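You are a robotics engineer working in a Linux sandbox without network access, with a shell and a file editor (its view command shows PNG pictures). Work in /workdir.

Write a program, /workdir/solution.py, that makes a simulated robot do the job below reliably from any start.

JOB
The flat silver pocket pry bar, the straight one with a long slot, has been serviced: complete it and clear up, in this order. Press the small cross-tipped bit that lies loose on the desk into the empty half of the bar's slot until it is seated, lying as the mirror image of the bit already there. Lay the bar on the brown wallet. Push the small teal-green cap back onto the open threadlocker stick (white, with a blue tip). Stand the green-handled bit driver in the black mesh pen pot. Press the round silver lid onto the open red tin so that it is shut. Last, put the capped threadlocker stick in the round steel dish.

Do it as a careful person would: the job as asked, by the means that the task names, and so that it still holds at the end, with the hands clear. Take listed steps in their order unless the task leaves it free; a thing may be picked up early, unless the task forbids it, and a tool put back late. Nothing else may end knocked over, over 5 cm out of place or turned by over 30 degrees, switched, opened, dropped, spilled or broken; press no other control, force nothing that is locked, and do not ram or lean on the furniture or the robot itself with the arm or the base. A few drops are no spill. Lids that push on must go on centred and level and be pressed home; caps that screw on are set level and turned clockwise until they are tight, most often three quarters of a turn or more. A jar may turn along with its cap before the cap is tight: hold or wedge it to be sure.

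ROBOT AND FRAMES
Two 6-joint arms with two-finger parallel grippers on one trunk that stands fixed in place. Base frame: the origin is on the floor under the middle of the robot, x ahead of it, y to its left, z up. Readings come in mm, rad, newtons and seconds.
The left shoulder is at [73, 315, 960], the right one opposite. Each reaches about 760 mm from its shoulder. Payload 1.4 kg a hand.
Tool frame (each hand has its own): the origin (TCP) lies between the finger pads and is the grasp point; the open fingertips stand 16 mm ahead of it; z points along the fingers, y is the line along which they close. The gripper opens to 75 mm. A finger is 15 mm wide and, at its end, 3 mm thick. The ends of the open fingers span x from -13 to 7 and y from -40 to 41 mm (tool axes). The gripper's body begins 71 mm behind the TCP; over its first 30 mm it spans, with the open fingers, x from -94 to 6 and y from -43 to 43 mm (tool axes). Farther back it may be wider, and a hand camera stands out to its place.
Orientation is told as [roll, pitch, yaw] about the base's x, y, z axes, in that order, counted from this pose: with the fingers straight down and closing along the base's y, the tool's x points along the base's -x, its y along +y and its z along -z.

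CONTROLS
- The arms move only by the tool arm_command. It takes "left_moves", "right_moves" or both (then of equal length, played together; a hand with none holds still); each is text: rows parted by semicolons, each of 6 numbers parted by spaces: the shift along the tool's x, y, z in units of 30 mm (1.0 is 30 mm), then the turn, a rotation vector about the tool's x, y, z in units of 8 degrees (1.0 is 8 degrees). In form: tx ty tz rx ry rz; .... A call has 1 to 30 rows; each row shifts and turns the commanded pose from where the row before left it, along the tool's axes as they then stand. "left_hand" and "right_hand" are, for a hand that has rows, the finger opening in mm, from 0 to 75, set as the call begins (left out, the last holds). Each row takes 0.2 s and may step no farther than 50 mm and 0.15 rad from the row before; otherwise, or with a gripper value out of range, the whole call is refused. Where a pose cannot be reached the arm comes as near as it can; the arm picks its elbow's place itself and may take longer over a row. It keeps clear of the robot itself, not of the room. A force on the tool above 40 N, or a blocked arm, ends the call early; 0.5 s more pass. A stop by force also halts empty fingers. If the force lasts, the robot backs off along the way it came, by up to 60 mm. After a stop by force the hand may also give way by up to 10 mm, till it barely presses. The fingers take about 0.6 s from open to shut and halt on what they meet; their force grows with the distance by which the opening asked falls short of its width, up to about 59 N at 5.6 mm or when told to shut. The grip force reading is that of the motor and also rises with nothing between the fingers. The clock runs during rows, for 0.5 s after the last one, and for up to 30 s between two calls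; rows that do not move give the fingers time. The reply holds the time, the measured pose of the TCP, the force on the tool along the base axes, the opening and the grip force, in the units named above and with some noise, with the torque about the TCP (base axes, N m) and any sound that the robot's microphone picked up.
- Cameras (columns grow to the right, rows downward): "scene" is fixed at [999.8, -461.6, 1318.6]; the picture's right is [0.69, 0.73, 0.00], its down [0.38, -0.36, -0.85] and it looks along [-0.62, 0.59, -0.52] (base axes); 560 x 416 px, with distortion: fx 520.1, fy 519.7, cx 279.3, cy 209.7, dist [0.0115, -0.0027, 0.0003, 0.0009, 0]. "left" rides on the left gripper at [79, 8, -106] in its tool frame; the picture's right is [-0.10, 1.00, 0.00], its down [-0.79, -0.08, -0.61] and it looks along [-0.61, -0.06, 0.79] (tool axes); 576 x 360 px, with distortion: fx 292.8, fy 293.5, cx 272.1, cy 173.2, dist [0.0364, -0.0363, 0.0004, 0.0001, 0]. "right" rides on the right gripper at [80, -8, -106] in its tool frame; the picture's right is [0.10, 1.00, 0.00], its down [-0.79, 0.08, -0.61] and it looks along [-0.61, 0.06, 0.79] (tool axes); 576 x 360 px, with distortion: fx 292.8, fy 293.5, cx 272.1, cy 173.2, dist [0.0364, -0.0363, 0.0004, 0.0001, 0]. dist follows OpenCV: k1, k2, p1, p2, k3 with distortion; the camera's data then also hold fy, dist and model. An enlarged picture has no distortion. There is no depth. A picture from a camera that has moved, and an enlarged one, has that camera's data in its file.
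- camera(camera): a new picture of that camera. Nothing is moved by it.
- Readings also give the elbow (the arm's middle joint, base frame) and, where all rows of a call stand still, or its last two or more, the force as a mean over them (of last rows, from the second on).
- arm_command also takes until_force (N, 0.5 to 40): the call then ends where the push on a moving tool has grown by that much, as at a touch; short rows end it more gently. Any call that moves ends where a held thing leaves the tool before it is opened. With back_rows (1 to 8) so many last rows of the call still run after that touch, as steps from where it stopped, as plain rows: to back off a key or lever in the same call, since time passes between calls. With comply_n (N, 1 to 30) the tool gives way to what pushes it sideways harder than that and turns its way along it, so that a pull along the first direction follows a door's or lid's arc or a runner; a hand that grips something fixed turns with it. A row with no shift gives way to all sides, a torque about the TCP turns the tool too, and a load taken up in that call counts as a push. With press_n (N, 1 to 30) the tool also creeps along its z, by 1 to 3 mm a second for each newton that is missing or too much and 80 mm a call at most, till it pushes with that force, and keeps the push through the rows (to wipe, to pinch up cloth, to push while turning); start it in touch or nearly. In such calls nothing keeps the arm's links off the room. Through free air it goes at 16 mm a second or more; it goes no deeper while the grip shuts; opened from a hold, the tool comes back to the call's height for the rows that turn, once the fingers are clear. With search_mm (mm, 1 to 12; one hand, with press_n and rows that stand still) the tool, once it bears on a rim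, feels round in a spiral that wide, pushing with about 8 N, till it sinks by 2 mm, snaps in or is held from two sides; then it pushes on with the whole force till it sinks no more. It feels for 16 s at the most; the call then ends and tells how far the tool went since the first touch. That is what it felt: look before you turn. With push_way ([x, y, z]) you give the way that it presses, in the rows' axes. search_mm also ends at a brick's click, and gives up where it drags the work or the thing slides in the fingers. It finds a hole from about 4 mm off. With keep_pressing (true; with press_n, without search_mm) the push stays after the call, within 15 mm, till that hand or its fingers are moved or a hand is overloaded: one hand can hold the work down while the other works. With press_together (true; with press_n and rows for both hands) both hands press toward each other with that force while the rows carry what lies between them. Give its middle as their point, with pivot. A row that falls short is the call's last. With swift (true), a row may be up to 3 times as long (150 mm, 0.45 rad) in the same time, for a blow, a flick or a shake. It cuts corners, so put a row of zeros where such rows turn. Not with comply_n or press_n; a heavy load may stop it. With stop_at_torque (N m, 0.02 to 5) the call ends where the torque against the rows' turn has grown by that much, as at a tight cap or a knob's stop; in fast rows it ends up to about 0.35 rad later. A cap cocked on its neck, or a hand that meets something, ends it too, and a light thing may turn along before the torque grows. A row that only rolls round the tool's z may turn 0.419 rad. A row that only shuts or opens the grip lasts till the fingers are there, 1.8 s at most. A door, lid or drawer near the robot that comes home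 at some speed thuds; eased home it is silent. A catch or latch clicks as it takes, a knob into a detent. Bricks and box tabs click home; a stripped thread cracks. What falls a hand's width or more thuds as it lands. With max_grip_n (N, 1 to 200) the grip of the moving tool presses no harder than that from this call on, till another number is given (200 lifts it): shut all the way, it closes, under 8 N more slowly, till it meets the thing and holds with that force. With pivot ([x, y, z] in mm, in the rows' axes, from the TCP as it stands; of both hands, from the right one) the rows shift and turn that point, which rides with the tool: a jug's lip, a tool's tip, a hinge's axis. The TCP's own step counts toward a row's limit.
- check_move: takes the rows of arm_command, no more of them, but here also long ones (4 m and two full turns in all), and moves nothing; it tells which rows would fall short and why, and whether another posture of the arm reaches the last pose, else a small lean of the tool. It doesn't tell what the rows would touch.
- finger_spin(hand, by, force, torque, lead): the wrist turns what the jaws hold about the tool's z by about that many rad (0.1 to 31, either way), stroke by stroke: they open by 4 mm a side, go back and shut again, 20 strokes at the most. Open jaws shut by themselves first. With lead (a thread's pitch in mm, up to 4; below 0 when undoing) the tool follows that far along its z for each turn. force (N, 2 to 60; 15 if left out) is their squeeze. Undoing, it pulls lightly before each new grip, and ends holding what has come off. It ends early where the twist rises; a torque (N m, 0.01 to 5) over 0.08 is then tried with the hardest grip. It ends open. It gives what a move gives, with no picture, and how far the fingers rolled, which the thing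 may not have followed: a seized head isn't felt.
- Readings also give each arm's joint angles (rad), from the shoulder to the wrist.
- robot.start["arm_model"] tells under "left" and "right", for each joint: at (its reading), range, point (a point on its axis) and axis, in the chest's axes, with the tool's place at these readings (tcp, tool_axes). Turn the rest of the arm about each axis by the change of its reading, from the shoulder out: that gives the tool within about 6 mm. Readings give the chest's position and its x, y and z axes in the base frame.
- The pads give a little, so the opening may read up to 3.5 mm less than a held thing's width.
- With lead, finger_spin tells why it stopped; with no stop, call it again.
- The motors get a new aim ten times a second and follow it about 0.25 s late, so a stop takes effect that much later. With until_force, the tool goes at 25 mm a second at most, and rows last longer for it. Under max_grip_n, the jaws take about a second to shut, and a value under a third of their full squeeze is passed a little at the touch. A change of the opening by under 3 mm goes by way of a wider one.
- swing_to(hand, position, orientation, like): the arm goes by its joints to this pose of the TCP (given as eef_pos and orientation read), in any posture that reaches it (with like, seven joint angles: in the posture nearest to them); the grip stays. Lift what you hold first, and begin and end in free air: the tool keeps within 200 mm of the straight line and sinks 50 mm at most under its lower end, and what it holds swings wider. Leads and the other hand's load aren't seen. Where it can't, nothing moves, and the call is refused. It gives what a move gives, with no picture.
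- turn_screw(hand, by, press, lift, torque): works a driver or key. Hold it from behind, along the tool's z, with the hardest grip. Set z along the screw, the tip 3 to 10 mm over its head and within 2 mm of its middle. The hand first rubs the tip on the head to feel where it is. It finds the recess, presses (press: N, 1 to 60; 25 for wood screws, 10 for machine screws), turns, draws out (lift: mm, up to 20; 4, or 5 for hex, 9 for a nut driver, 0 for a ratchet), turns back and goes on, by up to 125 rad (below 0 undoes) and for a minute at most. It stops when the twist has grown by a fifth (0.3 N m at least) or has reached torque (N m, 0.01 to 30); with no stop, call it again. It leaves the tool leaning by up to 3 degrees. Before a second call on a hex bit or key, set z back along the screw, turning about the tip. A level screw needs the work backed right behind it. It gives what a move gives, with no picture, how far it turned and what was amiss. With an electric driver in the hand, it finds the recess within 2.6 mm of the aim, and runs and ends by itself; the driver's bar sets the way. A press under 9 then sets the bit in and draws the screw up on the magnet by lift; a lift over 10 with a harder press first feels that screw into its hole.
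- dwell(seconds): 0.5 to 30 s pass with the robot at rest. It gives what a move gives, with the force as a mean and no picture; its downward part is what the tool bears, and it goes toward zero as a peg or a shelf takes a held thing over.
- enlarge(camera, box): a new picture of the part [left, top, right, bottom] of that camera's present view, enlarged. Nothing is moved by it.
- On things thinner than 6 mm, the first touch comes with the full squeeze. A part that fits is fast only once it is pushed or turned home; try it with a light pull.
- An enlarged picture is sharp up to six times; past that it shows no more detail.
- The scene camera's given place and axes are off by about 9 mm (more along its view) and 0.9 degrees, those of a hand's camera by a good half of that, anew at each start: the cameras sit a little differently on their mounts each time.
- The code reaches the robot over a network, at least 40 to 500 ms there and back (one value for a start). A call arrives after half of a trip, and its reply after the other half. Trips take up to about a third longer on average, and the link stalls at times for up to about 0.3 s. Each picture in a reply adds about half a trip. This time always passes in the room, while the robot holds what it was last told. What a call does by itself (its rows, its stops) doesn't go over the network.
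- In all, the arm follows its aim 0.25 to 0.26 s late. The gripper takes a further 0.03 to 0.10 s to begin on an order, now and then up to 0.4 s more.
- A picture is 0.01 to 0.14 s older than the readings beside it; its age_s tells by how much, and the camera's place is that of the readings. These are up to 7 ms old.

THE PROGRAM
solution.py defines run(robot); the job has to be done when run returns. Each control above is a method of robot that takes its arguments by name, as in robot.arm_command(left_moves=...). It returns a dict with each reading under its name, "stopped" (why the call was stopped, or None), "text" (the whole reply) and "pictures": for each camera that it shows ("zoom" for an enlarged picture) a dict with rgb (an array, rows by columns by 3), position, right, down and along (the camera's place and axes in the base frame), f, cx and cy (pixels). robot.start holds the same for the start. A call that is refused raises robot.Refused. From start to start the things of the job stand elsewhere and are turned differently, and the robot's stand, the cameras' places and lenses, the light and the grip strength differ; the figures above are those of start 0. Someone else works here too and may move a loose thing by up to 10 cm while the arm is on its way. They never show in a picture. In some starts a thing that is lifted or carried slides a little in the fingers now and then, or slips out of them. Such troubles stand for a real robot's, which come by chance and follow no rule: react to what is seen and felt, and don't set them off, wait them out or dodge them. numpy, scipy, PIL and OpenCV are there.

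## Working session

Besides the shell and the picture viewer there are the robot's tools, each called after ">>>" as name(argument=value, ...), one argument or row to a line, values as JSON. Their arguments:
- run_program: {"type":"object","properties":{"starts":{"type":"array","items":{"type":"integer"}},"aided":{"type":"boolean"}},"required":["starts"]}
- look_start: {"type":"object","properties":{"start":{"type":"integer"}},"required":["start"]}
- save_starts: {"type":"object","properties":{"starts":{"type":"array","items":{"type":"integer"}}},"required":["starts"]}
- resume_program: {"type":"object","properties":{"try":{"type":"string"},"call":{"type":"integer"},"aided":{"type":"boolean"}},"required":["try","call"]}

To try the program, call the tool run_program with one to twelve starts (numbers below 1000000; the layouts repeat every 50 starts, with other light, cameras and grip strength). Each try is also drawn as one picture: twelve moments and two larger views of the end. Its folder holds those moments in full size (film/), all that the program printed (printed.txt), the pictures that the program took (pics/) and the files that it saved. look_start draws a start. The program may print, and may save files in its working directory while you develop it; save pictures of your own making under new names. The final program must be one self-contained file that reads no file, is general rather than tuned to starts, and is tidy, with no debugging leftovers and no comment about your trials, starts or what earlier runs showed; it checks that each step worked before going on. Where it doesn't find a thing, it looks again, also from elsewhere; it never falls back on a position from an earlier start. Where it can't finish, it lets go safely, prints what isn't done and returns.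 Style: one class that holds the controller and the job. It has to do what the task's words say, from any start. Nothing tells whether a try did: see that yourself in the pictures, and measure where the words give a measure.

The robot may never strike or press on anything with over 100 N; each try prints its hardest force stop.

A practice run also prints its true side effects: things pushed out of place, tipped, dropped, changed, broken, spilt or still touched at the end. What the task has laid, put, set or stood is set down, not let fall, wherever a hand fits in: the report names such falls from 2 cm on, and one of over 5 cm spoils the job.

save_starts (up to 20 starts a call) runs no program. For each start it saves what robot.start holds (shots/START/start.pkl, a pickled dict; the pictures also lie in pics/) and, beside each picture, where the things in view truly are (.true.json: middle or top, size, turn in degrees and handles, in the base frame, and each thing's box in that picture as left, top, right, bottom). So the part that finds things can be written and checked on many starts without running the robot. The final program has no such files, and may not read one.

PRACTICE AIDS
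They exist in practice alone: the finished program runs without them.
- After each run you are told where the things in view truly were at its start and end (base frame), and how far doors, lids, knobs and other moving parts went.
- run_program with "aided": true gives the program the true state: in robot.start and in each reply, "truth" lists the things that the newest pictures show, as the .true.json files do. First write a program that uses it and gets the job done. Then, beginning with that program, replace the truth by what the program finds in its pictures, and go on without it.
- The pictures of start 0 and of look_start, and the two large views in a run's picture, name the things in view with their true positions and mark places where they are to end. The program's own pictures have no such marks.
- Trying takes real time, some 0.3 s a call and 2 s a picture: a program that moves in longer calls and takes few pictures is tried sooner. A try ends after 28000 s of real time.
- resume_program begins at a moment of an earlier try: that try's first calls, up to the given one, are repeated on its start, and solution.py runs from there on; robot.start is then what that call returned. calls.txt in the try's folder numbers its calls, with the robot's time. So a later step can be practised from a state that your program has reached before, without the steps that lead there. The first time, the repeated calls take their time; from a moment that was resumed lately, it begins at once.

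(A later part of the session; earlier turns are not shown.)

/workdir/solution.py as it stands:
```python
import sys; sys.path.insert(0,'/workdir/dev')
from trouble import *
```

```bash
cd /workdir; cat dev/src/45_find.py dev/src/50_move.py
```

```text
    # ------------------------------------------------------------ searching

    def chart(self, views, cue, height):
        """One cue of all these views, laid out on the level plane at this height over the desk."""
        total, weights = 0, 0.2
        for view in views:
            back = inverse(self.eye(view))
            plane = np.c_[back[:3, :2] * CELL, carry(back, np.r_[CORNER, DESK + height])[0]]
            warp = np.vstack([view.f * plane[:2] + np.outer(view.centre, plane[2]), plane[2]])

            def laid(image):
                return cv2.warpPerspective(image, warp, CELLS, flags=cv2.INTER_LINEAR | cv2.WARP_INVERSE_MAP)

            layer = edge_field(laid(view.tones[..., 1]), 1.5) if cue == "edge" else laid(view.cues[cue])
            depth = np.add.outer(np.float32(plane[2, 1] * np.arange(CELLS[1]) + plane[2, 2]),
                                 np.float32(plane[2, 0] * np.arange(CELLS[0])))
            weight = laid(view.free) * ramp(depth, 800, 350) * (depth > 0)
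            total, weights = total + weight * np.array(cv2.split(layer)), weights + weight
        return (total / weights) ** (2 if cue == "busy" else 1)

    def sightings(self, name, views):
        """Poses at which a thing may rest on the desk, each with its score, the likeliest first."""
        marks = (MARKS | LATER_MARKS)[name]
        charts = [self.chart(views, cue, corners[0, 2]) for cue, corners in marks]
        yaws = np.arange(0, *TURNS.get(name, [1])) * DEG
        scores = np.zeros((len(yaws), *CELLS[::-1]), np.float32)
        for score, yaw in zip(scores, yaws):
            for chart, (cue, corners) in zip(charts, marks):
                answer = sum(map(correlate, chart, cv2.split(stencil(cue, corners, yaw))))
                score += np.minimum(answer, 0.8) / len(charts)
        reach = np.minimum(*(norm(PLACES - arm.points[0, :2]) for arm in self.arm.values()))
        best = scores.max(0) * (reach < 830)
        while best.max() > 0.2:
            cell = np.unravel_index(best.argmax(), best.shape)
            pose = frame([*PLACES[cell], DESK], spin(yaws[scores[:, *cell].argmax()] * Z))
            if self.clearance(pose[None], np.zeros((1, 3)), [name, "desk"])[0] > 6:
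                yield best[cell], pose
            best[norm(PLACES - PLACES[cell]) < SHAPES[name].half[0] + 8] = 0

    def calibrate(self, views):
        """Learn the arms' errors from how the coloured things shift from view to view.

        One kind of landmark may be mistaken, so each in turn is left to the last.
        """
        marks = []
        for name in LANDMARKS:
            for view in views:
                score, pose = next(self.sightings(name, [view]), (0, None))
                if score > 0.35 and self.outline(name, view, self.state, pose)[2] > 0.5:
                    point = MARKS[name][0][1][0] * Z
                    pixel = project(view, carry(inverse(self.eye(view)) @ pose, point))[0]
                    marks.append((score, name, view, pose, point, pixel))
        start, best = self.belief(), (-1, None)
        for last in LANDMARKS:
            self.accept(start)
            support = 0
            for _, name, view, pose, point, pixel in sorted(marks, key=lambda mark: (mark[1] == last, -mark[0])):
                if name not in self.anchor:
                    self.believe(name, pose, LOST)
                fit = self.pin(name, view, point, pixel, LANDMARKS[name])
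                if fit.surprise < 14:
                    self.accept(fit)
                    support += 14 - fit.surprise
            best = max(best, (support, self.belief()), key=FIRST)
        self.accept(best[1])
        self.anchor.clear()
    # ------------------------------------------------------------ moving

    def call(self, control, **arguments):
        reply = getattr(self.robot, control)(**arguments)
        self.readings.update(reply)
        for hand, arm in self.arm.items():
            motors = self.solve(hand, self.read_pose(hand))[0]
            arm.motors, arm.lag = motors, np.clip(arm.lag + arm.motors - motors, -PLAY, PLAY)
        self.snapped |= any(word in str(reply.get("heard")) for word in ("snap", "click"))
        return reply

    def play(self, hand, path, **options):
        """Command these joint angles one after the other, in rows that are short enough."""
        arm, rows = self.arm[hand], []
        arm.parked = False
        for goal in np.clip(path + arm.bias, *(arm.limits + [0.01, -0.01]).T):
            start = self.solve(hand, arm.aim)[0]
            way = change_from(arm.aim, self.forward(hand, goal))
            count = int(max(norm(way[:3]) / 42, norm(way[3:]) / 0.13)) + 1
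            for pose in self.forward(hand, np.linspace(start, goal, count + 1)[1:]):
                step = change_from(np.eye(4), inverse(arm.aim) @ pose) / ROW_UNITS
                rows.append(" ".join(f"{value:.5f}" for value in step))
                arm.aim = pose
        for first in range(0, len(rows), 30):
            moves = {hand + "_moves": ";".join(rows[first:first + 30])}
            try:
                reply = self.call("arm_command", **moves, **options)
                stopped = reply["stopped"] or "robot's body" in reply["text"] and "too near the trunk"
            except self.robot.Refused as refusal:
                stopped = refusal
            if stopped:
                self.halt(hand)
                raise Setback(f"the {hand} arm was stopped: {stopped}")

    def sent(self, hand):
        """The joint angles that were last asked for."""
        return self.solve(hand, self.arm[hand].aim)[0] - self.arm[hand].bias

    def lean_on(self, hand, change):
        """Joints are drawn aside by their load; every command leads them by a bias against it."""
        self.arm[hand].bias = np.clip(self.arm[hand].bias + change, -2 * DEG, 2 * DEG)

    def halt(self, hand):
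        """After a call that ended early, both arms are commanded to where they are."""
        for either, arm in self.arm.items():
            arm.aim = self.read_pose(either)
        with suppress(self.robot.Refused):
            self.call("swing_to", hand=hand, position=list(self.readings[hand + "_eef_pos"]),
                      orientation=list(self.readings[hand + "_orientation"]),
                      like=list(self.readings[hand + "_joint angles"]))

    def follow(self, hand, route, pace):
        """Go along a route of joint angles, easing in and out, and lead the joints' friction."""
        route = np.vstack([self.joints(hand), route])
        poses = self.forward(hand, route)
        legs = change_from(poses[:-1], poses[1:])
        lengths = [norm(legs[:, :3]), 300 * norm(legs[:, 3:]), 350 * abs(np.diff(route[:, 2]))]
        way = np.r_[0, np.cumsum(np.max(lengths, 0) + 1e-6)]
        count = int(way[-1] / pace) + 3
        marks = np.cumsum(np.minimum(np.minimum(np.arange(1, count + 1), np.arange(count, 0, -1)), 2.5))
        path = np.transpose([np.interp(marks / marks[-1] * way[-1], way, angles) for angles in route.T])
        lead, path = np.zeros(6), np.vstack([route[0], path])
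        for row, step in zip(path[1:], np.diff(path, axis=0)):
            lead = np.clip(lead + 4 * step, -SLIDING, SLIDING)
            row += lead
        swaying = path[-1, 2] < STRETCHED and way[-1] > 60
        self.play(hand, [*path[1:], *[path[-1]] * (9 if swaying else 1)])
        short = route[-1] - self.joints(hand)
        if abs(short).max() > 6 * DEG:
            self.halt(hand)
            raise Setback(f"the {hand} arm did not get where it was sent")
        self.lean_on(hand, 0.7 * (short - np.clip(short, -SLIDING * 0.8, SLIDING * 0.8)))

    def slide(self, hand, pose, pace=12):
        """Move the tool in a straight line."""
        start = self.tool(hand)
        poses = nudged(start, np.linspace(0, 1, 7)[1:, None] * change_from(start, pose))
        self.follow(hand, self.joints_for(hand, poses)[0], pace)

    def travel(self, hand, pose):
        """Move the tool by its joints, lifted as far as needed to pass over everything."""
        start, goal = self.joints(hand), self.joints_for(hand, pose)[0]
        best = -np.inf, None
        for lift in np.arange(0, 41, 5) * DEG:
            ends = [np.r_[q[0], max(q[1] - lift, self.arm[hand].limits[1, 0] + 0.05), q[2:]]
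                    for q in (start, goal)]
            route = np.vstack([np.linspace(start, ends[0], 5)[1:], np.linspace(*ends, 25)[1:],
                               np.linspace(ends[1], goal, 5)[1:]])
            poses = self.tool(hand, route)
            gaps = self.clearance(poses, self.body(hand))
            away = np.minimum(*(norm(poses[:, :3, 3] - end[:3, 3]) for end in (self.tool(hand), pose)))
            spare = np.min(gaps - np.minimum(0.3 * away, 25))
            best = max(best, (min(spare, 0), route), key=FIRST)
            if spare >= 0:
                break
        self.follow(hand, best[1], 30 if self.held(hand) else 38)

    def correction(self, hand, pose, within):
        """The step of as few joints as possible toward a pose, and how far off the tool is.

        Joints stick and then jump, so each one that moves adds an error of its own.
        """
        joints = self.joints(hand)
        slopes = self.jacobian(hand, joints, FINGERTIP) / within[:, None]
        miss = slopes @ (self.joints_for(hand, pose)[0] - joints)
        best = np.inf, None
        for used in np.transpose(combinations(*[[False, True]] * 6))[1:]:
            step = np.zeros(6)
            step[used] = np.linalg.lstsq(slopes[:, used], miss, rcond=1e-3)[0]
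            expected = np.sum((miss - slopes @ step) ** 2) + np.sum((slopes * JUMP * used) ** 2)
            best = min(best, (expected, step), key=FIRST)
        return best[1], norm(miss)

    def settle(self, hand, pose, across, height=1.5):
        """Jog the joints until the fingertips are within these distances of a pose."""
        arm, within = self.arm[hand], np.r_[across, across, height, np.full(3, 2.5 * DEG)]
        if self.correction(hand, pose, within)[1] < 1:
            return False
        if norm(change_from(self.tool(hand), pose)[:3]) > 6:
            self.slide(hand, pose, 8)
        for _ in range(6):
            step, miss = self.correction(hand, pose, within)
            if miss < 1:
                break
            before, sense = self.joints(hand), np.sign(step)
            goal, way = before + step, ((step > 0).astype(int), range(6))
            jog = goal + sense * arm.jog[way]
            self.play(hand, [jog, goal + sense * SLIDING * np.clip(abs(step) / STICKING, 0, 1), goal, goal])
            short = np.clip(goal - self.joints(hand), -0.5 * DEG, 0.5 * DEG)
            arm.jog[way] = np.clip(arm.jog[way] + 0.25 * short * sense, SLIDING / 2, 2 * STICKING)
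            self.lean_on(hand, short * np.where(sense, 0.25, 1.2))
        return True

    def sunk(self, hand, pose):
        """How far the fingertips are below those of a pose."""
        return (carry(pose, FINGERTIP) - carry(self.tool(hand), FINGERTIP))[0, 2]

    def relax(self, hand):
        """Take the load off the arm: command it to where it is."""
        self.play(hand, np.linspace(self.sent(hand), self.joints(hand), 4)[1:])

    def descend(self, hand, pose, beyond):
        """Come straight down through a pose, by this much at most; whether something stopped it."""
        if self.sunk(hand, pose) < -6:
            self.slide(hand, raised(pose, 1), 5)
        while (sunk := self.sunk(hand, pose)) < beyond - 1:
            goal = raised(pose, -min(sunk + 4, beyond + 1))
            step = self.correction(hand, goal, np.r_[1, 1, 0.5, np.full(3, 2 * DEG)])[0]
            goal, sense = self.joints(hand) + step, np.sign(step)
            self.play(hand, [goal - step / 2 + sense * STICKING, goal + sense * SLIDING, goal + sense * SLIDING])
            if self.snapped or self.sunk(hand, pose) < sunk + 0.7:
                return True
        return False

    def press(self, hand, pose, newtons):
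        """Push straight down on what the hand touches, harder and harder, until it snaps home.

        The soft arm presses by how far its command leads it; a long lead is only taken for a moment.
        """
        for force in np.arange(4, newtons + 1, 4):
            sunk = self.sunk(hand, pose)
            if self.snapped or sunk > 4 + force / 4:
                break
            goal = self.joints_for(hand, raised(pose, -sunk - 1))[0]
            slopes = self.jacobian(hand, goal, FINGERTIP)[:3]
            give = -slopes[2] / STIFFNESS
            forces = np.minimum(force, np.array([BRIEF_LEAD, BRIEF_LEAD, LASTING_LEAD]) / norm(slopes @ give))
            self.play(hand, goal + np.outer(forces, give))
        self.relax(hand)

    def grip(self, hand, width, **options):
        self.arm[hand].opening = width
        self.play(hand, [self.sent(hand)], **{hand + "_hand": float(width)}, **options)

    # ------------------------------------------------------------ planning

    def held(self, hand):
        return [name for name, holder in self.holder.items() if holder == hand]

    def body(self, hand):
        """Points on the hand and on what it holds."""
        return np.vstack([hand_points(self.width(hand))]
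                         + [carry(self.in_parent(name), hull_points(SHAPES[name])) for name in self.held(hand)])

    def clearance(self, poses, points, ignore=()):
        """The least distance from points that ride with each pose to the trunk, the desk and what rests there."""
        spots = carry(poses, points)
        gap = np.maximum(spots[..., 0] - TRUNK_FRONT, spots[..., 2] - TRUNK_TOP).min(1)
        if "desk" not in ignore:
            gap = np.minimum(gap, spots[..., 2].min(1) - DESK)
        for name in set(self.anchor) - set(self.holder) - set(ignore):
            form = SHAPES[name]
            local = carry(inverse(self.pose(name)), spots)
            outside = abs(local - form.middle) - form.half
            beside = norm(np.maximum(outside[..., :2], 0)) + np.minimum(outside[..., :2].max(-1), 0)
            if form.radius:
                beside = norm(local[..., :2]) - form.radius
            if name in WALLS:
                beside = np.maximum(beside, -beside - WALLS[name])
            distance = np.hypot(np.maximum(beside, 0), np.maximum(outside[..., 2], 0))
            gap = np.minimum(gap, (distance + np.minimum(np.maximum(beside, outside[..., 2]), 0)).min(1))
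        return gap

    def rate(self, hand, poses, points, ignore=(), rise=15):
        """What it costs to come down to each pose: high near a limit, a thing or a mishap, else about 0."""
        cost = np.full(len(poses), np.inf)
        room = self.solve(hand, poses @ inverse(self.tool(hand)) @ self.read_pose(hand))[1]
        near = np.flatnonzero(room > -0.15)
        if len(near):
            room = np.minimum(*(self.joints_for(hand, raised(poses[near], z), 2)[1] for z in (0, rise)))
            near, room = near[room > 0.02], room[room > 0.02]
        if len(near):
            gap = np.minimum.reduce(
                [self.clearance(raised(poses[near], z), points, (*ignore, "desk")) for z in (0, rise / 2)]
                + [self.clearance(poses[near], HOUSING)])
            cost[near] = np.where(gap > 2, (0.11 / room) ** 2 + 12 / np.maximum(gap, 2), np.inf)
        for failed in (pose for either, pose in self.mishaps if either == hand):
            cost += 2 * np.exp(-norm(change_from(failed, poses) / np.repeat([200, 0.7], 3)) ** 2)
        return cost
```

```bash
cd /workdir; cat dev/src/60_look.py; cat dev/trouble.py; cat dev/stub.py; cat dev/devjob.py; cat dev/sum.sh
```

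```text
    # ------------------------------------------------------------ looking

    def picture(self, hand, name=None, camera=None, whole=False):
        """A view, as a rule from the hand's own camera: all of it, or enlarged on a thing."""
        camera = camera or hand
        if name is None:
            return self.as_view(hand, camera, self.call("camera", camera=camera)["pictures"][camera])
        lens = self.lens[camera]
        here = SimpleNamespace(hand=hand, camera=camera, joints=self.joints(hand), width=self.width(hand))
        seen, slopes = self.seen_pose(name, here, self.state)
        form = self.shape_of(name, here)
        points = carry(seen, form.points if whole else form.focus)
        margin = 6 + 2 * np.sqrt(np.trace((slopes @ self.cover @ slopes.T)[:2, :2]))
        pixels = np.vstack([project(lens, points + [side, side, 0]) for side in (-margin, margin)])
        low, high = np.clip([pixels.min(0), pixels.max(0)], 0, lens.size)
        size = lens.size * np.clip(((high - low) / lens.size).max(), 1 / 6, 1)
        low = np.clip((low + high - size) / 2, 0, lens.size - size)
        box = [round(value) for value in np.r_[low, low + size]]
        return self.as_view(hand, camera, self.call("enlarge", camera=camera, box=box)["pictures"]["zoom"])

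    @staticmethod
    def merit(fit, share=0.0):
        """How good a fit is; 0 if it does not convince, or covers less than this share of the outline."""
        if not fit or fit.share < share or fit.surprise > 30:
            return 0
        return (fit.score + fit.quality) * (fit.score > (0.3 if fit.expected else 0.42) and fit.quality > 0.3)

    def track(self, name, view):
        """Fit a thing to a view, and take the result if it convinces."""
        fit = self.match(name, view)
        if self.merit(fit, 0.45):
            self.accept(fit)
        return self.merit(fit, 0.45) > 0

    def measure(self, hand, name, camera=None):
        """Measure a thing in an enlarged picture; if it fits badly, it may have shifted.

        What the hand's camera cannot see is left to the scene camera.
        """
        view, before = self.picture(hand, name, camera), self.belief()
        fit = self.match(name, view)
        if fit is None and camera is None and name not in self.holder:
            return self.measure(hand, name, "scene")
        if self.merit(fit) < 1.35:
            self.doubt(name, 3 * SLID if name in self.holder else SHIFTED)
            shifted = self.match(name, view)
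            if self.merit(shifted) > max(self.merit(fit) + 0.1, SHAPES[name].sure):
                fit = shifted
        self.accept(fit if self.merit(fit) else before)
        return self.merit(fit) > 0

    def look(self, hand, name, camera=None):
        """Measure a thing that has to be about where it is believed to be."""
        if not self.measure(hand, name, camera):
            if name not in self.holder:
                self.forget(name)
            raise Setback(f"the {name} is not where it was")

    def watch(self, hand, *names):
        """Measure things that are close together from the scene camera, as far as it shows them."""
        view = self.picture(hand, names[0], "scene")
        return all([self.track(name, view) for name in names])

    def lift(self, hand):
        """Raise a hand by its shoulder until it is above all that may stand on the desk."""
        route = self.joints(hand) - np.outer(np.arange(0, 0.5, 0.02), np.eye(6)[1])
        route = route[route[:, 1] > self.arm[hand].limits[1, 0]]
        low = np.sum(carry(self.tool(hand, route), self.body(hand))[..., 2].min(1) < HIGH)
        if low:
            self.follow(hand, route[:low + 1][-1:], 25)

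    def park(self, hand):
        """Lift a hand and swing it out to its own side."""
        arm = self.arm[hand]
        if not arm.parked:
            swing = arm.at[0] + arm.axes[0, 2] * (0.6 * arm.side - heading(arm.tool[:3, 3] - arm.points[0]))
            self.lift(hand)
            self.travel(hand, self.tool(hand, np.r_[swing, arm.at[1] - 0.2, arm.at[2:]]))
            arm.parked = True

    def use(self, hand):
        self.park(HANDS[hand == "left"])

    def overlook(self, place, aside=0.0):
        """Bring the better placed camera to look down on a place, past what its hand holds."""
        best = np.inf, None, None
        for hand, arm in self.arm.items():
            target = np.r_[place[:2], DESK]
            gazes = np.array([[-0.45, 0.38, 0.81], [-0.45, -0.38, 0.81]] if self.held(hand) else [[-0.37, 0, 0.93]])
            yaw, tilt, far, gaze = combinations(np.arange(-90, 91, 15) * DEG, np.arange(-20, 51, 5) * DEG,
                                                [1, 1.15, 1.3, 1.5], range(len(gazes)))
            axes = pointing(heading(target - arm.points[0]) + yaw, tilt)[:, :3, :3]
            camera = target - 290 * far[:, None] * (axes @ gazes[gaze, :, None])[..., 0]
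            poses = frame(camera - axes @ arm.mount[:3, 3], axes)
            cost = self.rate(hand, poses, self.body(hand), rise=0) + abs(yaw - aside) + 2 * abs(tilt) + 2 * far
            cost += norm(target - arm.points[0]) / 400 + 0.2 * arm.parked
            cost[carry(poses, self.body(hand))[..., 2].min(1) < HIGH] = np.inf
            best = min(best, (cost.min(), hand, poses[cost.argmin()]), key=FIRST)
        _, hand, pose = best
        if hand is None:
            raise Setback("a place on the desk is out of sight")
        self.use(hand)
        self.lift(hand)
        self.travel(hand, pose)
        return hand

    def survey(self, swing=0.0):
        """Pictures of the whole desk, from the hands that are empty."""
        views = []
        for hand in (hand for hand in HANDS if not self.held(hand)):
            self.use(hand)
            self.lift(hand)
            for posture in SURVEY[hand]:
                self.follow(hand, [posture + swing * np.eye(6)[0]], 38)
                if self.width(hand) > 70:
                    self.track("fingers", self.picture(hand, "fingers"))
                if self.width(hand) > 1:
                    self.grip(hand, 0)
                views.append(self.picture(hand))
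        return views

    def choose(self, view, guesses, spread, least):
        """Fit each guess, a name and a pose, to a view; take the best if it has more than the least merit."""
        fits = []
        for name, pose in guesses:
            self.believe(name, pose, spread)
            fits.append(self.match(name, view))
            del self.anchor[name]
        merit, fit = max(((self.merit(fit, 0.4), fit) for fit in fits), key=FIRST)
        if merit > least:
            self.accept(fit)
        return merit

    def confirm(self, name, pose):
        """Check a sighting from close by, if in doubt from other sides too, and which way it lies."""
        guesses = [(name, pose @ turned(Z, turn)) for turn in (0, np.pi)[:1 + (name in ("bar", "bit", "driver"))]]
        if name == "cap":
            guesses += [(FALLEN[name], pose @ turned(Z, turn)) for turn in AROUND]
        for aside in (0.0, 0.9, -0.9):
            hand = self.overlook(pose[:3, 3], aside)
            self.believe(name, pose)
            merit = self.choose(self.picture(hand, name, whole=True), guesses, LYING, SHAPES[name].sure)
            if merit > SHAPES[name].sure or not merit:
                break
        return merit > SHAPES[name].sure

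    def outlooks(self, name):
        """Ever wider sets of views in which to search for a thing."""
        if name in self.last_seen:
            yield [self.picture(self.overlook(self.last_seen[name], aside)) for aside in (-0.8, 0.8)]
        for swing in (0.0, 0.25, -0.25):
            yield self.survey(swing)

    def search(self, name, outlooks):
        """Find a thing, upright or fallen over, in one of these sets of views."""
        kinds = {name, FALLEN.get(name)} & set(MARKS | LATER_MARKS)
        for views in outlooks:
            found = [(score, kind, pose) for kind in kinds for score, pose in islice(self.sightings(kind, views), 3)]
            if any(self.confirm(kind, pose) for _, kind, pose in sorted(found, key=FIRST, reverse=True)[:4]):
                return True
        return False

    def need(self, *names):
        """Know where these things are, and have them upright."""
        for name in filter(None, names):
            if not ({name, FALLEN.get(name)} & set(self.anchor) or self.search(name, self.outlooks(name))):
                raise Setback(f"the {name} is nowhere to be seen")
            if FALLEN.get(name) in self.anchor:
                self.stand_up(name)

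    def find_all(self):
        """Survey the desk. The bar, the bit and whatever is in doubt are checked from close by."""
        for hand in HANDS:
            self.lift(hand)
        views = self.survey()
        self.calibrate(views)
        for name in MARKS:
            for _, pose in islice(self.sightings(name, views), name not in ("bar", "bit")):
                self.believe(name, pose)
                if sum(self.track(name, view) for view in views) < 2:
                    self.forget(name)
        for name in MARKS:
            if name in self.anchor:
                self.doubt(name, SHIFTED / 2)
            else:
                self.search(name, [views])
        for name in ("wallet", "tin", "dish", "pot"):
            if name in self.anchor:
                self.watch("left", name)
import sys; sys.path.insert(0,'/workdir/dev')
from devjob import *
import json
def layout(d):
    c=np.array(d.T['wallet']['centre'][:2]) if 'wallet' in d.T else None
    best=None
    for k in range(40):
        try: T=json.load(open(glob.glob(f'/workdir/shots/{k}/pics/*scene*.true.json')[0]))
        except Exception: continue
        T=T if isinstance(T,list) else T.get('things',T.get('truth'))
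        for t in T:
            if t['name']=='wallet':
                e=norm(np.array(t['centre'][:2])-c)
                if best is None or e<best[0]: best=e,k
    return best[1]
def topple(d,name,angle=70,flip=1):
    """take a thing with a tilted hand, turn it over and let it fall"""
    d.need(name)
    grasps,_=d.grasps(name); cost=d.taking(name,d.pose(name)); tilt=np.arccos(np.clip(-grasps[:,2,2],-1,1))
    P=d.pose(name); best=(np.inf,)
    for h,hand in enumerate(HANDS):
        ok=np.flatnonzero(np.isfinite(cost[h])&(tilt>10*DEG))
        halts=[p for _,p in d.halts(name)][::3]+[P]
        for g in ok[np.argsort(cost[h][ok])][:25]:
            T2=np.array([p@grasps[g]@turned(Y,sgn*angle*DEG) for p in halts for sgn in (1,-1)])
            pts=carry(T2@inverse(grasps[g]),hull_points(SHAPES[name]))
            T2=raised(T2,DESK+9-pts[...,2].min(1))
            c=cost[h][g]+d.rate(hand,T2,np.vstack([hand_points(38),carry(inverse(grasps[g]),hull_points(SHAPES[name]))]),[name])
            if c.min()<best[0]: best=c.min(),hand,grasps[g],T2[c.argmin()]
    d.say('TOPPLE',name,best[:2])
    _,hand,g,T2=best
    d.pick(name,hand,g); d.slide(hand,raised(d.tool(hand),30)); d.travel(hand,raised(T2,30)); d.slide(hand,T2)
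    d.grip(hand,50); d.forget(name); d.lift(hand); d.call('camera',camera='scene'); d.say('toppled',d.true(name))
def cock(d,far,way):
    hand,goal=d.bring('lid'); goal=frame([far*np.cos(way),far*np.sin(way),0])@goal
    for height in (14,6.5): d.align(hand,lambda:d.tool_for('lid',goal,height),['lid','tin'],1.2,1.2)
    d.release('lid',75,25); d.call('camera',camera='scene'); d.say('COCKED',d.true('lid'),d.true('tin'))
def fn(d):
    k=layout(d); d.say('layout',k)
    if k not in SCEN: return d.work()
    d.find_all(); SCEN[k](d)
    for h in HANDS: d.park(h)
def A(d):
    topple(d,'cap'); d.attempt(d.cap_stick); topple(d,'capped stick'); d.attempt(d.put_stick)
def B(d):
    topple(d,'stick'); d.attempt(d.cap_stick)
def C(far,way):
    def f(d):
        def step():
            if not hasattr(d,'cocked'): d.cocked=1; cock(d,far,way)
            d.shut_tin()
        d.attempt(step)
    return f
def BC(far,way):
    def f(d): C(far,way)(d); B(d)
    return f
def AC(far,way):
    def f(d): C(far,way)(d); A(d)
    return f
def BIT(x,then=None):
    def f(d):
        job.SEAT[0,3]=x; hand,goal=d.line_up('bit',13,8.8); d.release('bit',12,20); goal=frame([21.8-x,0,0])@goal; job.SEAT[0,3]=21.8
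        d.say('lies',d.true('bit'),d.true('bar'))
        try: d.push_home(hand,'bit',goal,4.5)
        except Setback as e: d.say('SETBACK',e); d.recover()
        d.forget('bit')
        if then: then(d)
    return f
SCEN={0:BIT(25.3,AC(5,0)),3:BIT(25.3,BC(5,2)),5:BIT(18.3,AC(8,4)),19:BIT(25.3,C(10,1)),23:BIT(18.3,A),25:BIT(25.6,A)}
run=runner(fn)
import sys; sys.path.insert(0,'/workdir/dev')
from devjob import *
run=runner(lambda d:d.work())
"""dev subclass: logging"""
import sys; sys.path.insert(0,'/workdir/dev')
import importlib.util, pickle, traceback, time, os, shutil
import numpy as np, cv2
import glob
src=''.join(open(f).read() for f in sorted(glob.glob('/workdir/dev/src/*.py')))
open('job_used.py','w').write(src)
spec=importlib.util.spec_from_file_location('job',os.path.abspath('job_used.py')); job=importlib.util.module_from_spec(spec); sys.modules['job']=job; spec.loader.exec_module(job)
from job import *
np.set_printoptions(precision=2,suppress=True,linewidth=200)
NAMES={'bar':'pocket pry bar','bit':'cross bit','wallet':'wallet','cap':'threadlocker cap','stick':'threadlocker stick','driver':'magnetic bit handle','pot':'pen pot','tin':'lever-lid tin','lid':'tin lid','dish':'steel parts dish'}
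class Packed:
    def __init__(s,rgb): s.data=cv2.imencode('.png',rgb)[1]
    def __reduce__(s): return (cv2.imdecode,(s.data,1))
class Dev(Job):
    def __init__(s,robot):
        s.log=[('start',{},dict(robot.start),None)]; s.out=open('out.txt','w',buffering=1); s.T={t['name']:t for t in robot.start.get('truth',[])}; s.n=0; s.last_view=None
        super().__init__(robot)
    def checkpoint(s,tag):
        d={k:v for k,v in s.__dict__.items() if k not in('robot','out','log')}; d['readings']={k:v for k,v in s.readings.items() if k!='pictures'}; d['calls']=len(s.log)-1
        pickle.dump(d,open('ck_%s.pkl'%tag,'wb'))
    def say(s,*a): print('%3d %5.0f'%(len(s.log)-1,s.readings['clock']),*a,file=s.out)
    def call(s,control,**k):
        r=super().call(control,**k)
        for t in r.get('truth',[]): s.T[t['name']]=t
        r2=dict(r)
        if r.get('pictures'): r2['pictures']={c:p|{'rgb':Packed(p['rgb'])} for c,p in r['pictures'].items()}
        s.log.append((control,k,r2,{h:s.arm[h].aim.copy() for h in HANDS}))
        if r.get('stopped'): s.say('STOP',r['text'][:300])
        if r.get('heard'): s.say('SOUND',r['heard'])
        return r
    def true(s,n):
        t=s.T.get(NAMES[n]); return t and '[%d %d %d] %d %d'%(*t['centre'],t['yaw'],t['tilt'])
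    def true_pose(s,n):
        t=s.T[NAMES[n]]; return frame([*t['centre'][:2],t['foot_top_z'][0]],spin(Z*(t['yaw']+(180 if n=='bit' else 0))*DEG))
    def match(s,name,view,*a,**k):
        f=super().match(name,view,*a,**k)
        if s.mute or s.quiet and view.f<330: return f
        if f is None: s.say('match',name,'not in view'); return f
        msg='%s sc%.2f q%.2f sh%.2f su%.0f'%(name,f.score,f.quality,f.share,f.surprise)
        e=''
        if name!='fingers':
            P=s.pose(name,f.state,view); c=carry(P,SHAPES[name].middle if name!='bar' else np.array([0,0,3.5]))[0]
            if name=='lid': c=carry(P,np.array([0,0,3.5]))[0]
            e='est %s %.0f %.0f true %s'%(c.round(1),heading(P[:3,0])/DEG,np.arccos(min(1,P[2,2]))/DEG,s.true(name))
        s.say('match',view.camera[0],'f%.0f'%view.f,msg,e)
        if not hasattr(view,'im'):
            view.im=(255*(view.rgb[:,:,::-1]/255)**.7).astype(np.uint8); view.k=len(s.log)-1; view.rows=0
        p,d,_=s.outline(name,view,f.state)
        if len(p):
            for a in project(view,carry(inverse(s.eye(view,f.state))@s.pose(name,f.state,view),p)): cv2.circle(view.im,(int(a[0]*16),int(a[1]*16)),10,(0,255,0) if view.rows%2==0 else (255,0,255),-1,cv2.LINE_AA,4)
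        view.rows+=1; cv2.putText(view.im,msg,(3,14+14*view.rows),0,0.42,(0,255,255),1); os.makedirs('ov',exist_ok=True); cv2.imwrite('ov/%03d.jpg'%view.k,view.im)
        return f
    def settle(s,hand,pose,*a,**k):
        n=len(s.log); e0=change_from(s.tool(hand),pose); r=super().settle(hand,pose,*a,**k); e=change_from(s.tool(hand),pose)
        if r: s.say('settle',len(s.log)-n,'from',e0[:3].round(1),'to',e[:3].round(1),'b',(s.arm[hand].bias[1:4]/DEG).round(1))
        return r
    def play(s,hand,path,**k):
        super().play(hand,path,**k)
        if s.ref is not None: s.say('   ',(carry(s.tool(hand),FINGERTIP)-carry(s.ref,FINGERTIP))[0].round(1),'F',s.readings[hand+'_wrist_force'])
    ref=None
    def descend(s,hand,pose,*a):
        s.ref=pose; r=super().descend(hand,pose,*a); s.ref=None; s.say('descend',r); return r
    def press(s,hand,pose,*a):
        s.ref=pose; r=super().press(hand,pose,*a); s.ref=None; s.say('press',r); return r
    def plan(s,name):
        t=time.time(); m,h,g,v=super().plan(name); s.say('PLAN',m,h,'tilt %.0f'%(np.arccos(min(1,-g[2,2]))/DEG),g[:3,3].round(),'%.1fs'%(time.time()-t),'' if v is None else ('VIA',v[:2,3].round(),round(heading(v[:3,0])/DEG))); return m,h,g,v
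    def rake(s,name):
        s.say('RAKE',name,s.true(name)); super().rake(name); s.say('raked',s.true(name))
    def choose(s,view,guesses,*a):
        s.mute=len(guesses)>2; m=super().choose(view,guesses,*a); s.mute=False
        n=[g[0] for g in guesses if g[0] in s.anchor][:1]
        if len(guesses)>2:
            s.say('CHOOSE',n,'%.2f'%m)
            if n: s.match(n[0],view)
        return m
    mute=False
    def centre_lid(s):
        s.say('CENTRE',s.offset('lid')); super().centre_lid()
    def stand_up(s,name):
        s.say('STANDUP',name); super().stand_up(name)
    def outlooks(s,name):
        s.say('SEARCH',name,sys._getframe(1).f_locals.get('shown','')); return super().outlooks(name)
    def take(s,name,hand):
        s.say('TAKE',name,'width',s.width(hand),(inverse(s.tool(hand))@s.pose(name))[:3,3].round(1)); super().take(name,hand)
    def release(s,name,*a):
        h=s.holder[name]; s.say('RELEASE',name,(inverse(s.pose(HOMES[name]))@s.pose(name))[:3,3].round(1) if HOMES.get(name) in s.anchor else ''); super().release(name,*a)
    def recover(s):
        s.ref=None; s.say('SETBACK',repr(sys.exc_info()[1])); super().recover()
    def attempt(s,step):
        s.say('STEP',step.__name__); s.checkpoint(step.__name__); r=super().attempt(step); s.save(); return r
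    def find_all(s):
        s.quiet=True; super().find_all(); s.quiet=False; s.say('found',list(s.anchor))
    quiet=False
    def save(s):
        pickle.dump(s.log,open('log.pkl','wb'))
        pickle.dump({k:getattr(s,k) for k in('state','cover','anchor','holder')},open('state.pkl','wb'))
def runner(fn,cls=Dev):
    def run(robot):
        d=cls(robot)
        try: fn(d)
        except Exception as e:
            d.say(traceback.format_exc()); print('FAILED',repr(e)[:150])
        finally: d.save()
    return run
NAMES['capped stick']='threadlocker stick'
for _k,_v in FALLEN.items(): NAMES[_v]=NAMES[_k]

def resumer(folder,tag,fn):
    """continue from a checkpoint of an earlier try (resume_program at its 'calls')"""
    def run(robot):
        d=Dev.__new__(Dev); d.__dict__.update(pickle.load(open(f'/workdir/runs/{folder}/ck_{tag}.pkl','rb')))
        d.robot=robot; d.out=open('out.txt','w',buffering=1); d.log=[None]*(d.calls+1)
        try: fn(d)
        except Exception as e:
            d.say(traceback.format_exc()); print('FAILED',repr(e)[:150])
        finally: d.save()
    return run
#!/bin/bash
# sum.sh runprefix : one block per start
for r in /workdir/runs/$1_*; do echo "== $(basename $r) $(tail -1 $r/out.txt | cut -c1-10) $(grep -E 'All done|Not done|FAILED' $r/printed.txt | cut -c1-100)"
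grep -E 'STEP|SETBACK|SEARCH|RAKE|VIA|STOP|Error|CENTRE|STANDUP' $r/out.txt | sed -E "s/^ *([0-9]+) +[0-9]+ /\1 /; s/SETBACK Setback//; s/STEP /#/; s/PLAN //; s/\(.VIA.*/VIA/; s/tilt.*s VIA/VIA/; s/the //g" | cut -c1-90 | tr '\n' ';' ; echo; done
```

```bash
cd /workdir; cat dev/build.py; python dev/build.py; cp dev/job.py solution.py; python -c "import solution"; wc solution.py
```

```text
import glob
src=''.join(open(f).read() for f in sorted(glob.glob('/workdir/dev/src/*.py')))
open('/workdir/dev/job.py','w').write(src)
 1804 10916 92805 solution.py
```

>>> run_program(
  starts=[15,18],
)

```text
start 15: the program ran to its end; ended at 604 s after 335 calls; force stops 0; side effects: none; picture: runs/033_start15/film.png
truly, at the start (base frame, mm): pocket pry bar middle [460.0, 319.0, 764.0], turned -47.0 degrees; wallet middle [525.0, 161.0, 769.0], turned -45.0 degrees; threadlocker stick middle [571.0, -129.0, 794.0], turned 113.0 degrees; magnetic bit handle middle [432.0, -119.0, 771.0], turned 177.0 degrees; pen pot middle [677.0, -250.0, 809.0], turned -155.0 degrees; lever-lid tin middle [363.0, 9.0, 789.0], turned -133.0 degrees; steel parts dish middle [706.0, 93.0, 781.0], turned 160.0 degrees; notch screw middle [436.0, 346.0, 767.0], turned -47.0 degrees; pry bar cover plate middle [452.0, 328.0, 768.0], turned -47.0 degrees; flat bit middle [453.0, 327.0, 766.0], turned -47.0 degrees; socket-end screw middle [419.0, 364.0, 767.0], turned -47.0 degrees; tip-end screw middle [494.0, 283.0, 767.0], turned -47.0 degrees; cross bit middle [389.0, 191.0, 763.0], turned -45.0 degrees; tin lid middle [311.0, 141.0, 764.0], turned -45.0 degrees; threadlocker cap middle [552.0, -85.0, 772.0], turned -45.0 degrees; bunch of keys middle [665.0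, 580.0, 763.0], turned -15.0 degrees
truly, at the end (base frame, mm): pocket pry bar middle [525.0, 161.0, 782.0], turned -60.0 degrees; wallet middle [525.0, 161.0, 769.0], turned -45.0 degrees; threadlocker stick middle [693.0, 88.0, 808.0], turned 145.0 degrees; magnetic bit handle middle [687.0, -249.0, 823.0], turned 177.0 degrees; pen pot middle [678.0, -250.0, 809.0], turned -155.0 degrees; lever-lid tin middle [363.0, 9.0, 789.0], turned -133.0 degrees; steel parts dish middle [706.0, 93.0, 781.0], turned 161.0 degrees; vernier calliper middle [54.0, 552.0, 763.0], turned -45.0 degrees; calliper slide middle [29.0, 594.0, 764.0], slid to -0.0 (shut 0.0, open 100.0); bunch of keys middle [665.0, 580.0, 763.0], turned -15.0 degrees; pry bar cover plate middle [519.0, 172.0, 786.0], turned -60.0 degrees; flat bit middle [519.0, 171.0, 784.0], turned -60.0 degrees; cross bit middle [535.0, 143.0, 784.0], turned -60.0 degrees
truly, parts that move: calliper slide slides from 0 (shut) to 100 (open) mm: -0 at the start, -0 to -0 on the way, -0 at the end; kitchen scale tare button slides from 0 (shut) to 2 (open) mm: -0 at the start, -0 to -0 on the way, -0 at the end
the cap caught on the stick's tip
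All done.

start 18: the program ran to its end; ended at 433 s after 274 calls; force stops 0; side effects: none; picture: runs/033_start18/film.png
truly, at the start (base frame, mm): pocket pry bar middle [409.0, 338.0, 764.0], turned -47.0 degrees; wallet middle [474.0, 181.0, 769.0], turned -45.0 degrees; threadlocker stick middle [459.0, -107.0, 794.0], turned -75.0 degrees; magnetic bit handle middle [382.0, -93.0, 771.0], turned 139.0 degrees; pen pot middle [694.0, -210.0, 809.0], turned 61.0 degrees; lever-lid tin middle [353.0, 74.0, 789.0], turned -77.0 degrees; steel parts dish middle [614.0, 105.0, 781.0], turned 139.0 degrees; tip-end screw middle [442.0, 302.0, 767.0], turned -47.0 degrees; pry bar cover plate middle [401.0, 347.0, 768.0], turned -47.0 degrees; flat bit middle [401.0, 346.0, 766.0], turned -47.0 degrees; notch screw middle [385.0, 365.0, 767.0], turned -47.0 degrees; socket-end screw middle [367.0, 383.0, 767.0], turned -47.0 degrees; cross bit middle [338.0, 211.0, 763.0], turned -45.0 degrees; tin lid middle [276.0, 177.0, 764.0], turned -45.0 degrees; threadlocker cap middle [501.0, -65.0, 772.0], turned -45.0 degrees; wristwatch middle [743.0, 474.0, 765.0], turned -48.0 degrees
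truly, at the end (base frame, mm): pocket pry bar middle [470.0, 180.0, 782.0], turned -75.0 degrees; wallet middle [474.0, 181.0, 769.0], turned -45.0 degrees; threadlocker stick middle [614.0, 104.0, 808.0], turned -48.0 degrees; magnetic bit handle middle [706.0, -205.0, 824.0], turned -165.0 degrees; pen pot middle [695.0, -210.0, 809.0], turned 61.0 degrees; lever-lid tin middle [354.0, 75.0, 789.0], turned -77.0 degrees; steel parts dish middle [614.0, 105.0, 781.0], turned 139.0 degrees; bunch of keys middle [629.0, 615.0, 763.0], turned -15.0 degrees; pry bar cover plate middle [467.0, 192.0, 786.0], turned -75.0 degrees; flat bit middle [467.0, 191.0, 784.0], turned -75.0 degrees; cross bit middle [476.0, 160.0, 784.0], turned -75.0 degrees; coin middle [686.0, 693.0, 761.0], turned -45.0 degrees; coin middle [707.0, 658.0, 761.0], turned -45.0 degrees; polishing cloth middle [353.0, 892.0, 761.0]; wristwatch middle [743.0, 474.0, 765.0], turned -48.0 degrees; tin lid middle [354.0, 75.0, 817.0], turned -69.0 degrees
All done.
```

```bash
cd /workdir; ls runs | tail -4; ls runs/033_start15; cmp solution.py dev/job.py && echo same
```

```text
032_start3
032_start5
033_start15
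033_start18
calls.txt
film
film.png
pics
printed.txt
solution.py
same
```

View /workdir/runs/033_start15/film.png

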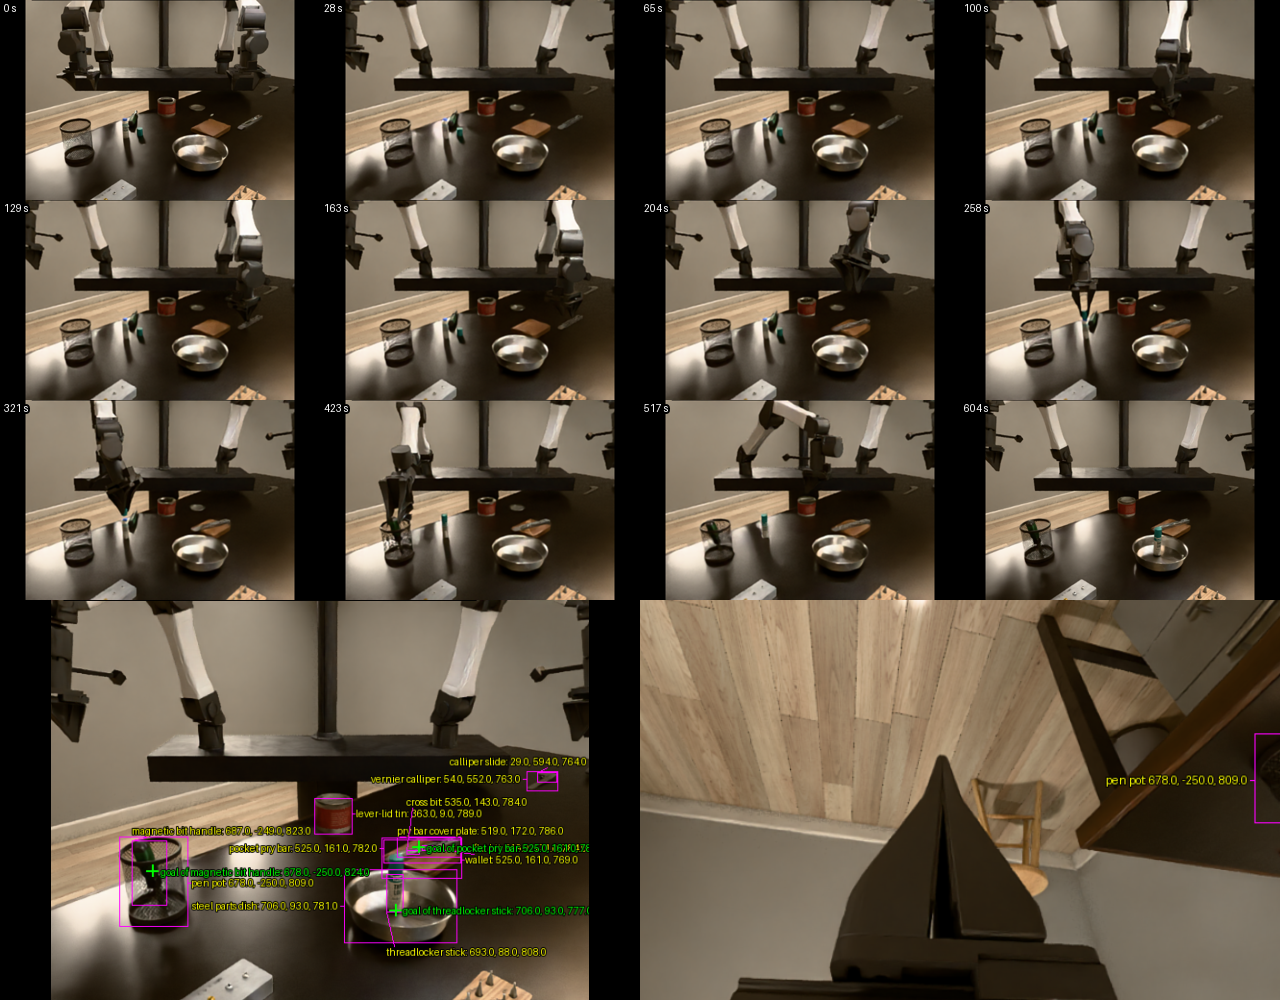

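```bash
cd /workdir; for p in 027 028 029 030 031; do for r in runs/${p}_*; do [ -f $r/out.txt ] && grep -q "STEP shut_tin" $r/out.txt && echo "$(basename $r) centre=$(grep -c CENTRE $r/out.txt) $(grep 'RELEASE lid' $r/out.txt | cut -c11- | tr '\n' ' ') | $(grep -E 'CHOOSE .*lid' -A1 $r/out.txt | grep match | head -1 | cut -c30-)"; done; done 2>/dev/null; cat dev/trl.py
```

```text
029_start1 centre=0 RELEASE lid [-0.6 -0.6 57.2]  | 
029_start10 centre=0 RELEASE lid [ 0.4  0.2 56. ]  | 
029_start11 centre=0 RELEASE lid [ 2.7  3.2 55.7]  | 
029_start13 centre=0 RELEASE lid [ 1.6 -0.1 56. ] RELEASE lid [ 0.1 -0.4 55.8]  | 
029_start16 centre=0 RELEASE lid [ 2.4 -0.9 56.4]  | 
029_start17 centre=0 RELEASE lid [-0.2  0.1 55.4]  | 
029_start2 centre=0 RELEASE lid [-0.1 -0.1 55.5]  | 
029_start4 centre=0 RELEASE lid [ 1.4 -0.4 55.4]  | 
029_start6 centre=0 RELEASE lid [-0.8  0.5 55. ]  | 
029_start7 centre=0 RELEASE lid [-0.2  0.2 54.6]  | 
029_start9 centre=0 RELEASE lid [-0.7 -0.5 57.1]  | 
030_start11 centre=0 RELEASE lid [-0.2 -0.1 59.9]  | 0.80 q0.74 sh1.00 su8 est [403.8  25.8 818.1] 3 2 true [401 28 818] 96 0
031_start16 centre=0 RELEASE lid [-0.1 -0.5 59.6]  | 0.73 q0.70 sh1.00 su7 est [480.8  47.8 818.2] 0 2 true [480 49 818] 90 0
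031_start34 centre=0 RELEASE lid [ 0.3 -0.1 59.6]  | 0.85 q0.96 sh1.00 su1 est [508.5  74.3 818.2] -92 0 true [509 78 818] -47 0
"""trl.py run from to : lid against tin"""
import sys,pickle,numpy as np
L=pickle.load(open(f'/workdir/runs/{sys.argv[1]}/log.pkl','rb'))
last=None; T={}
for n in range(int(sys.argv[2]),min(int(sys.argv[3])+1,len(L))):
    if L[n] is None: continue
    c,k,r,_=L[n]; T|={t['name']:t for t in r.get('truth',[])}
    l,t=T['tin lid'],T['lever-lid tin']
    s='%s t%d tin%s%s'%((np.array(l['centre'])-t['centre']+[0,0,-28]).astype(int),l['tilt'],np.array(t['centre'][:2]).astype(int),' T%d'%t['tilt'] if t['tilt'] else '')
    if s!=last or r.get('heard'): print(n,s,r.get('heard') or '',end='; ')
    last=s
print()
```

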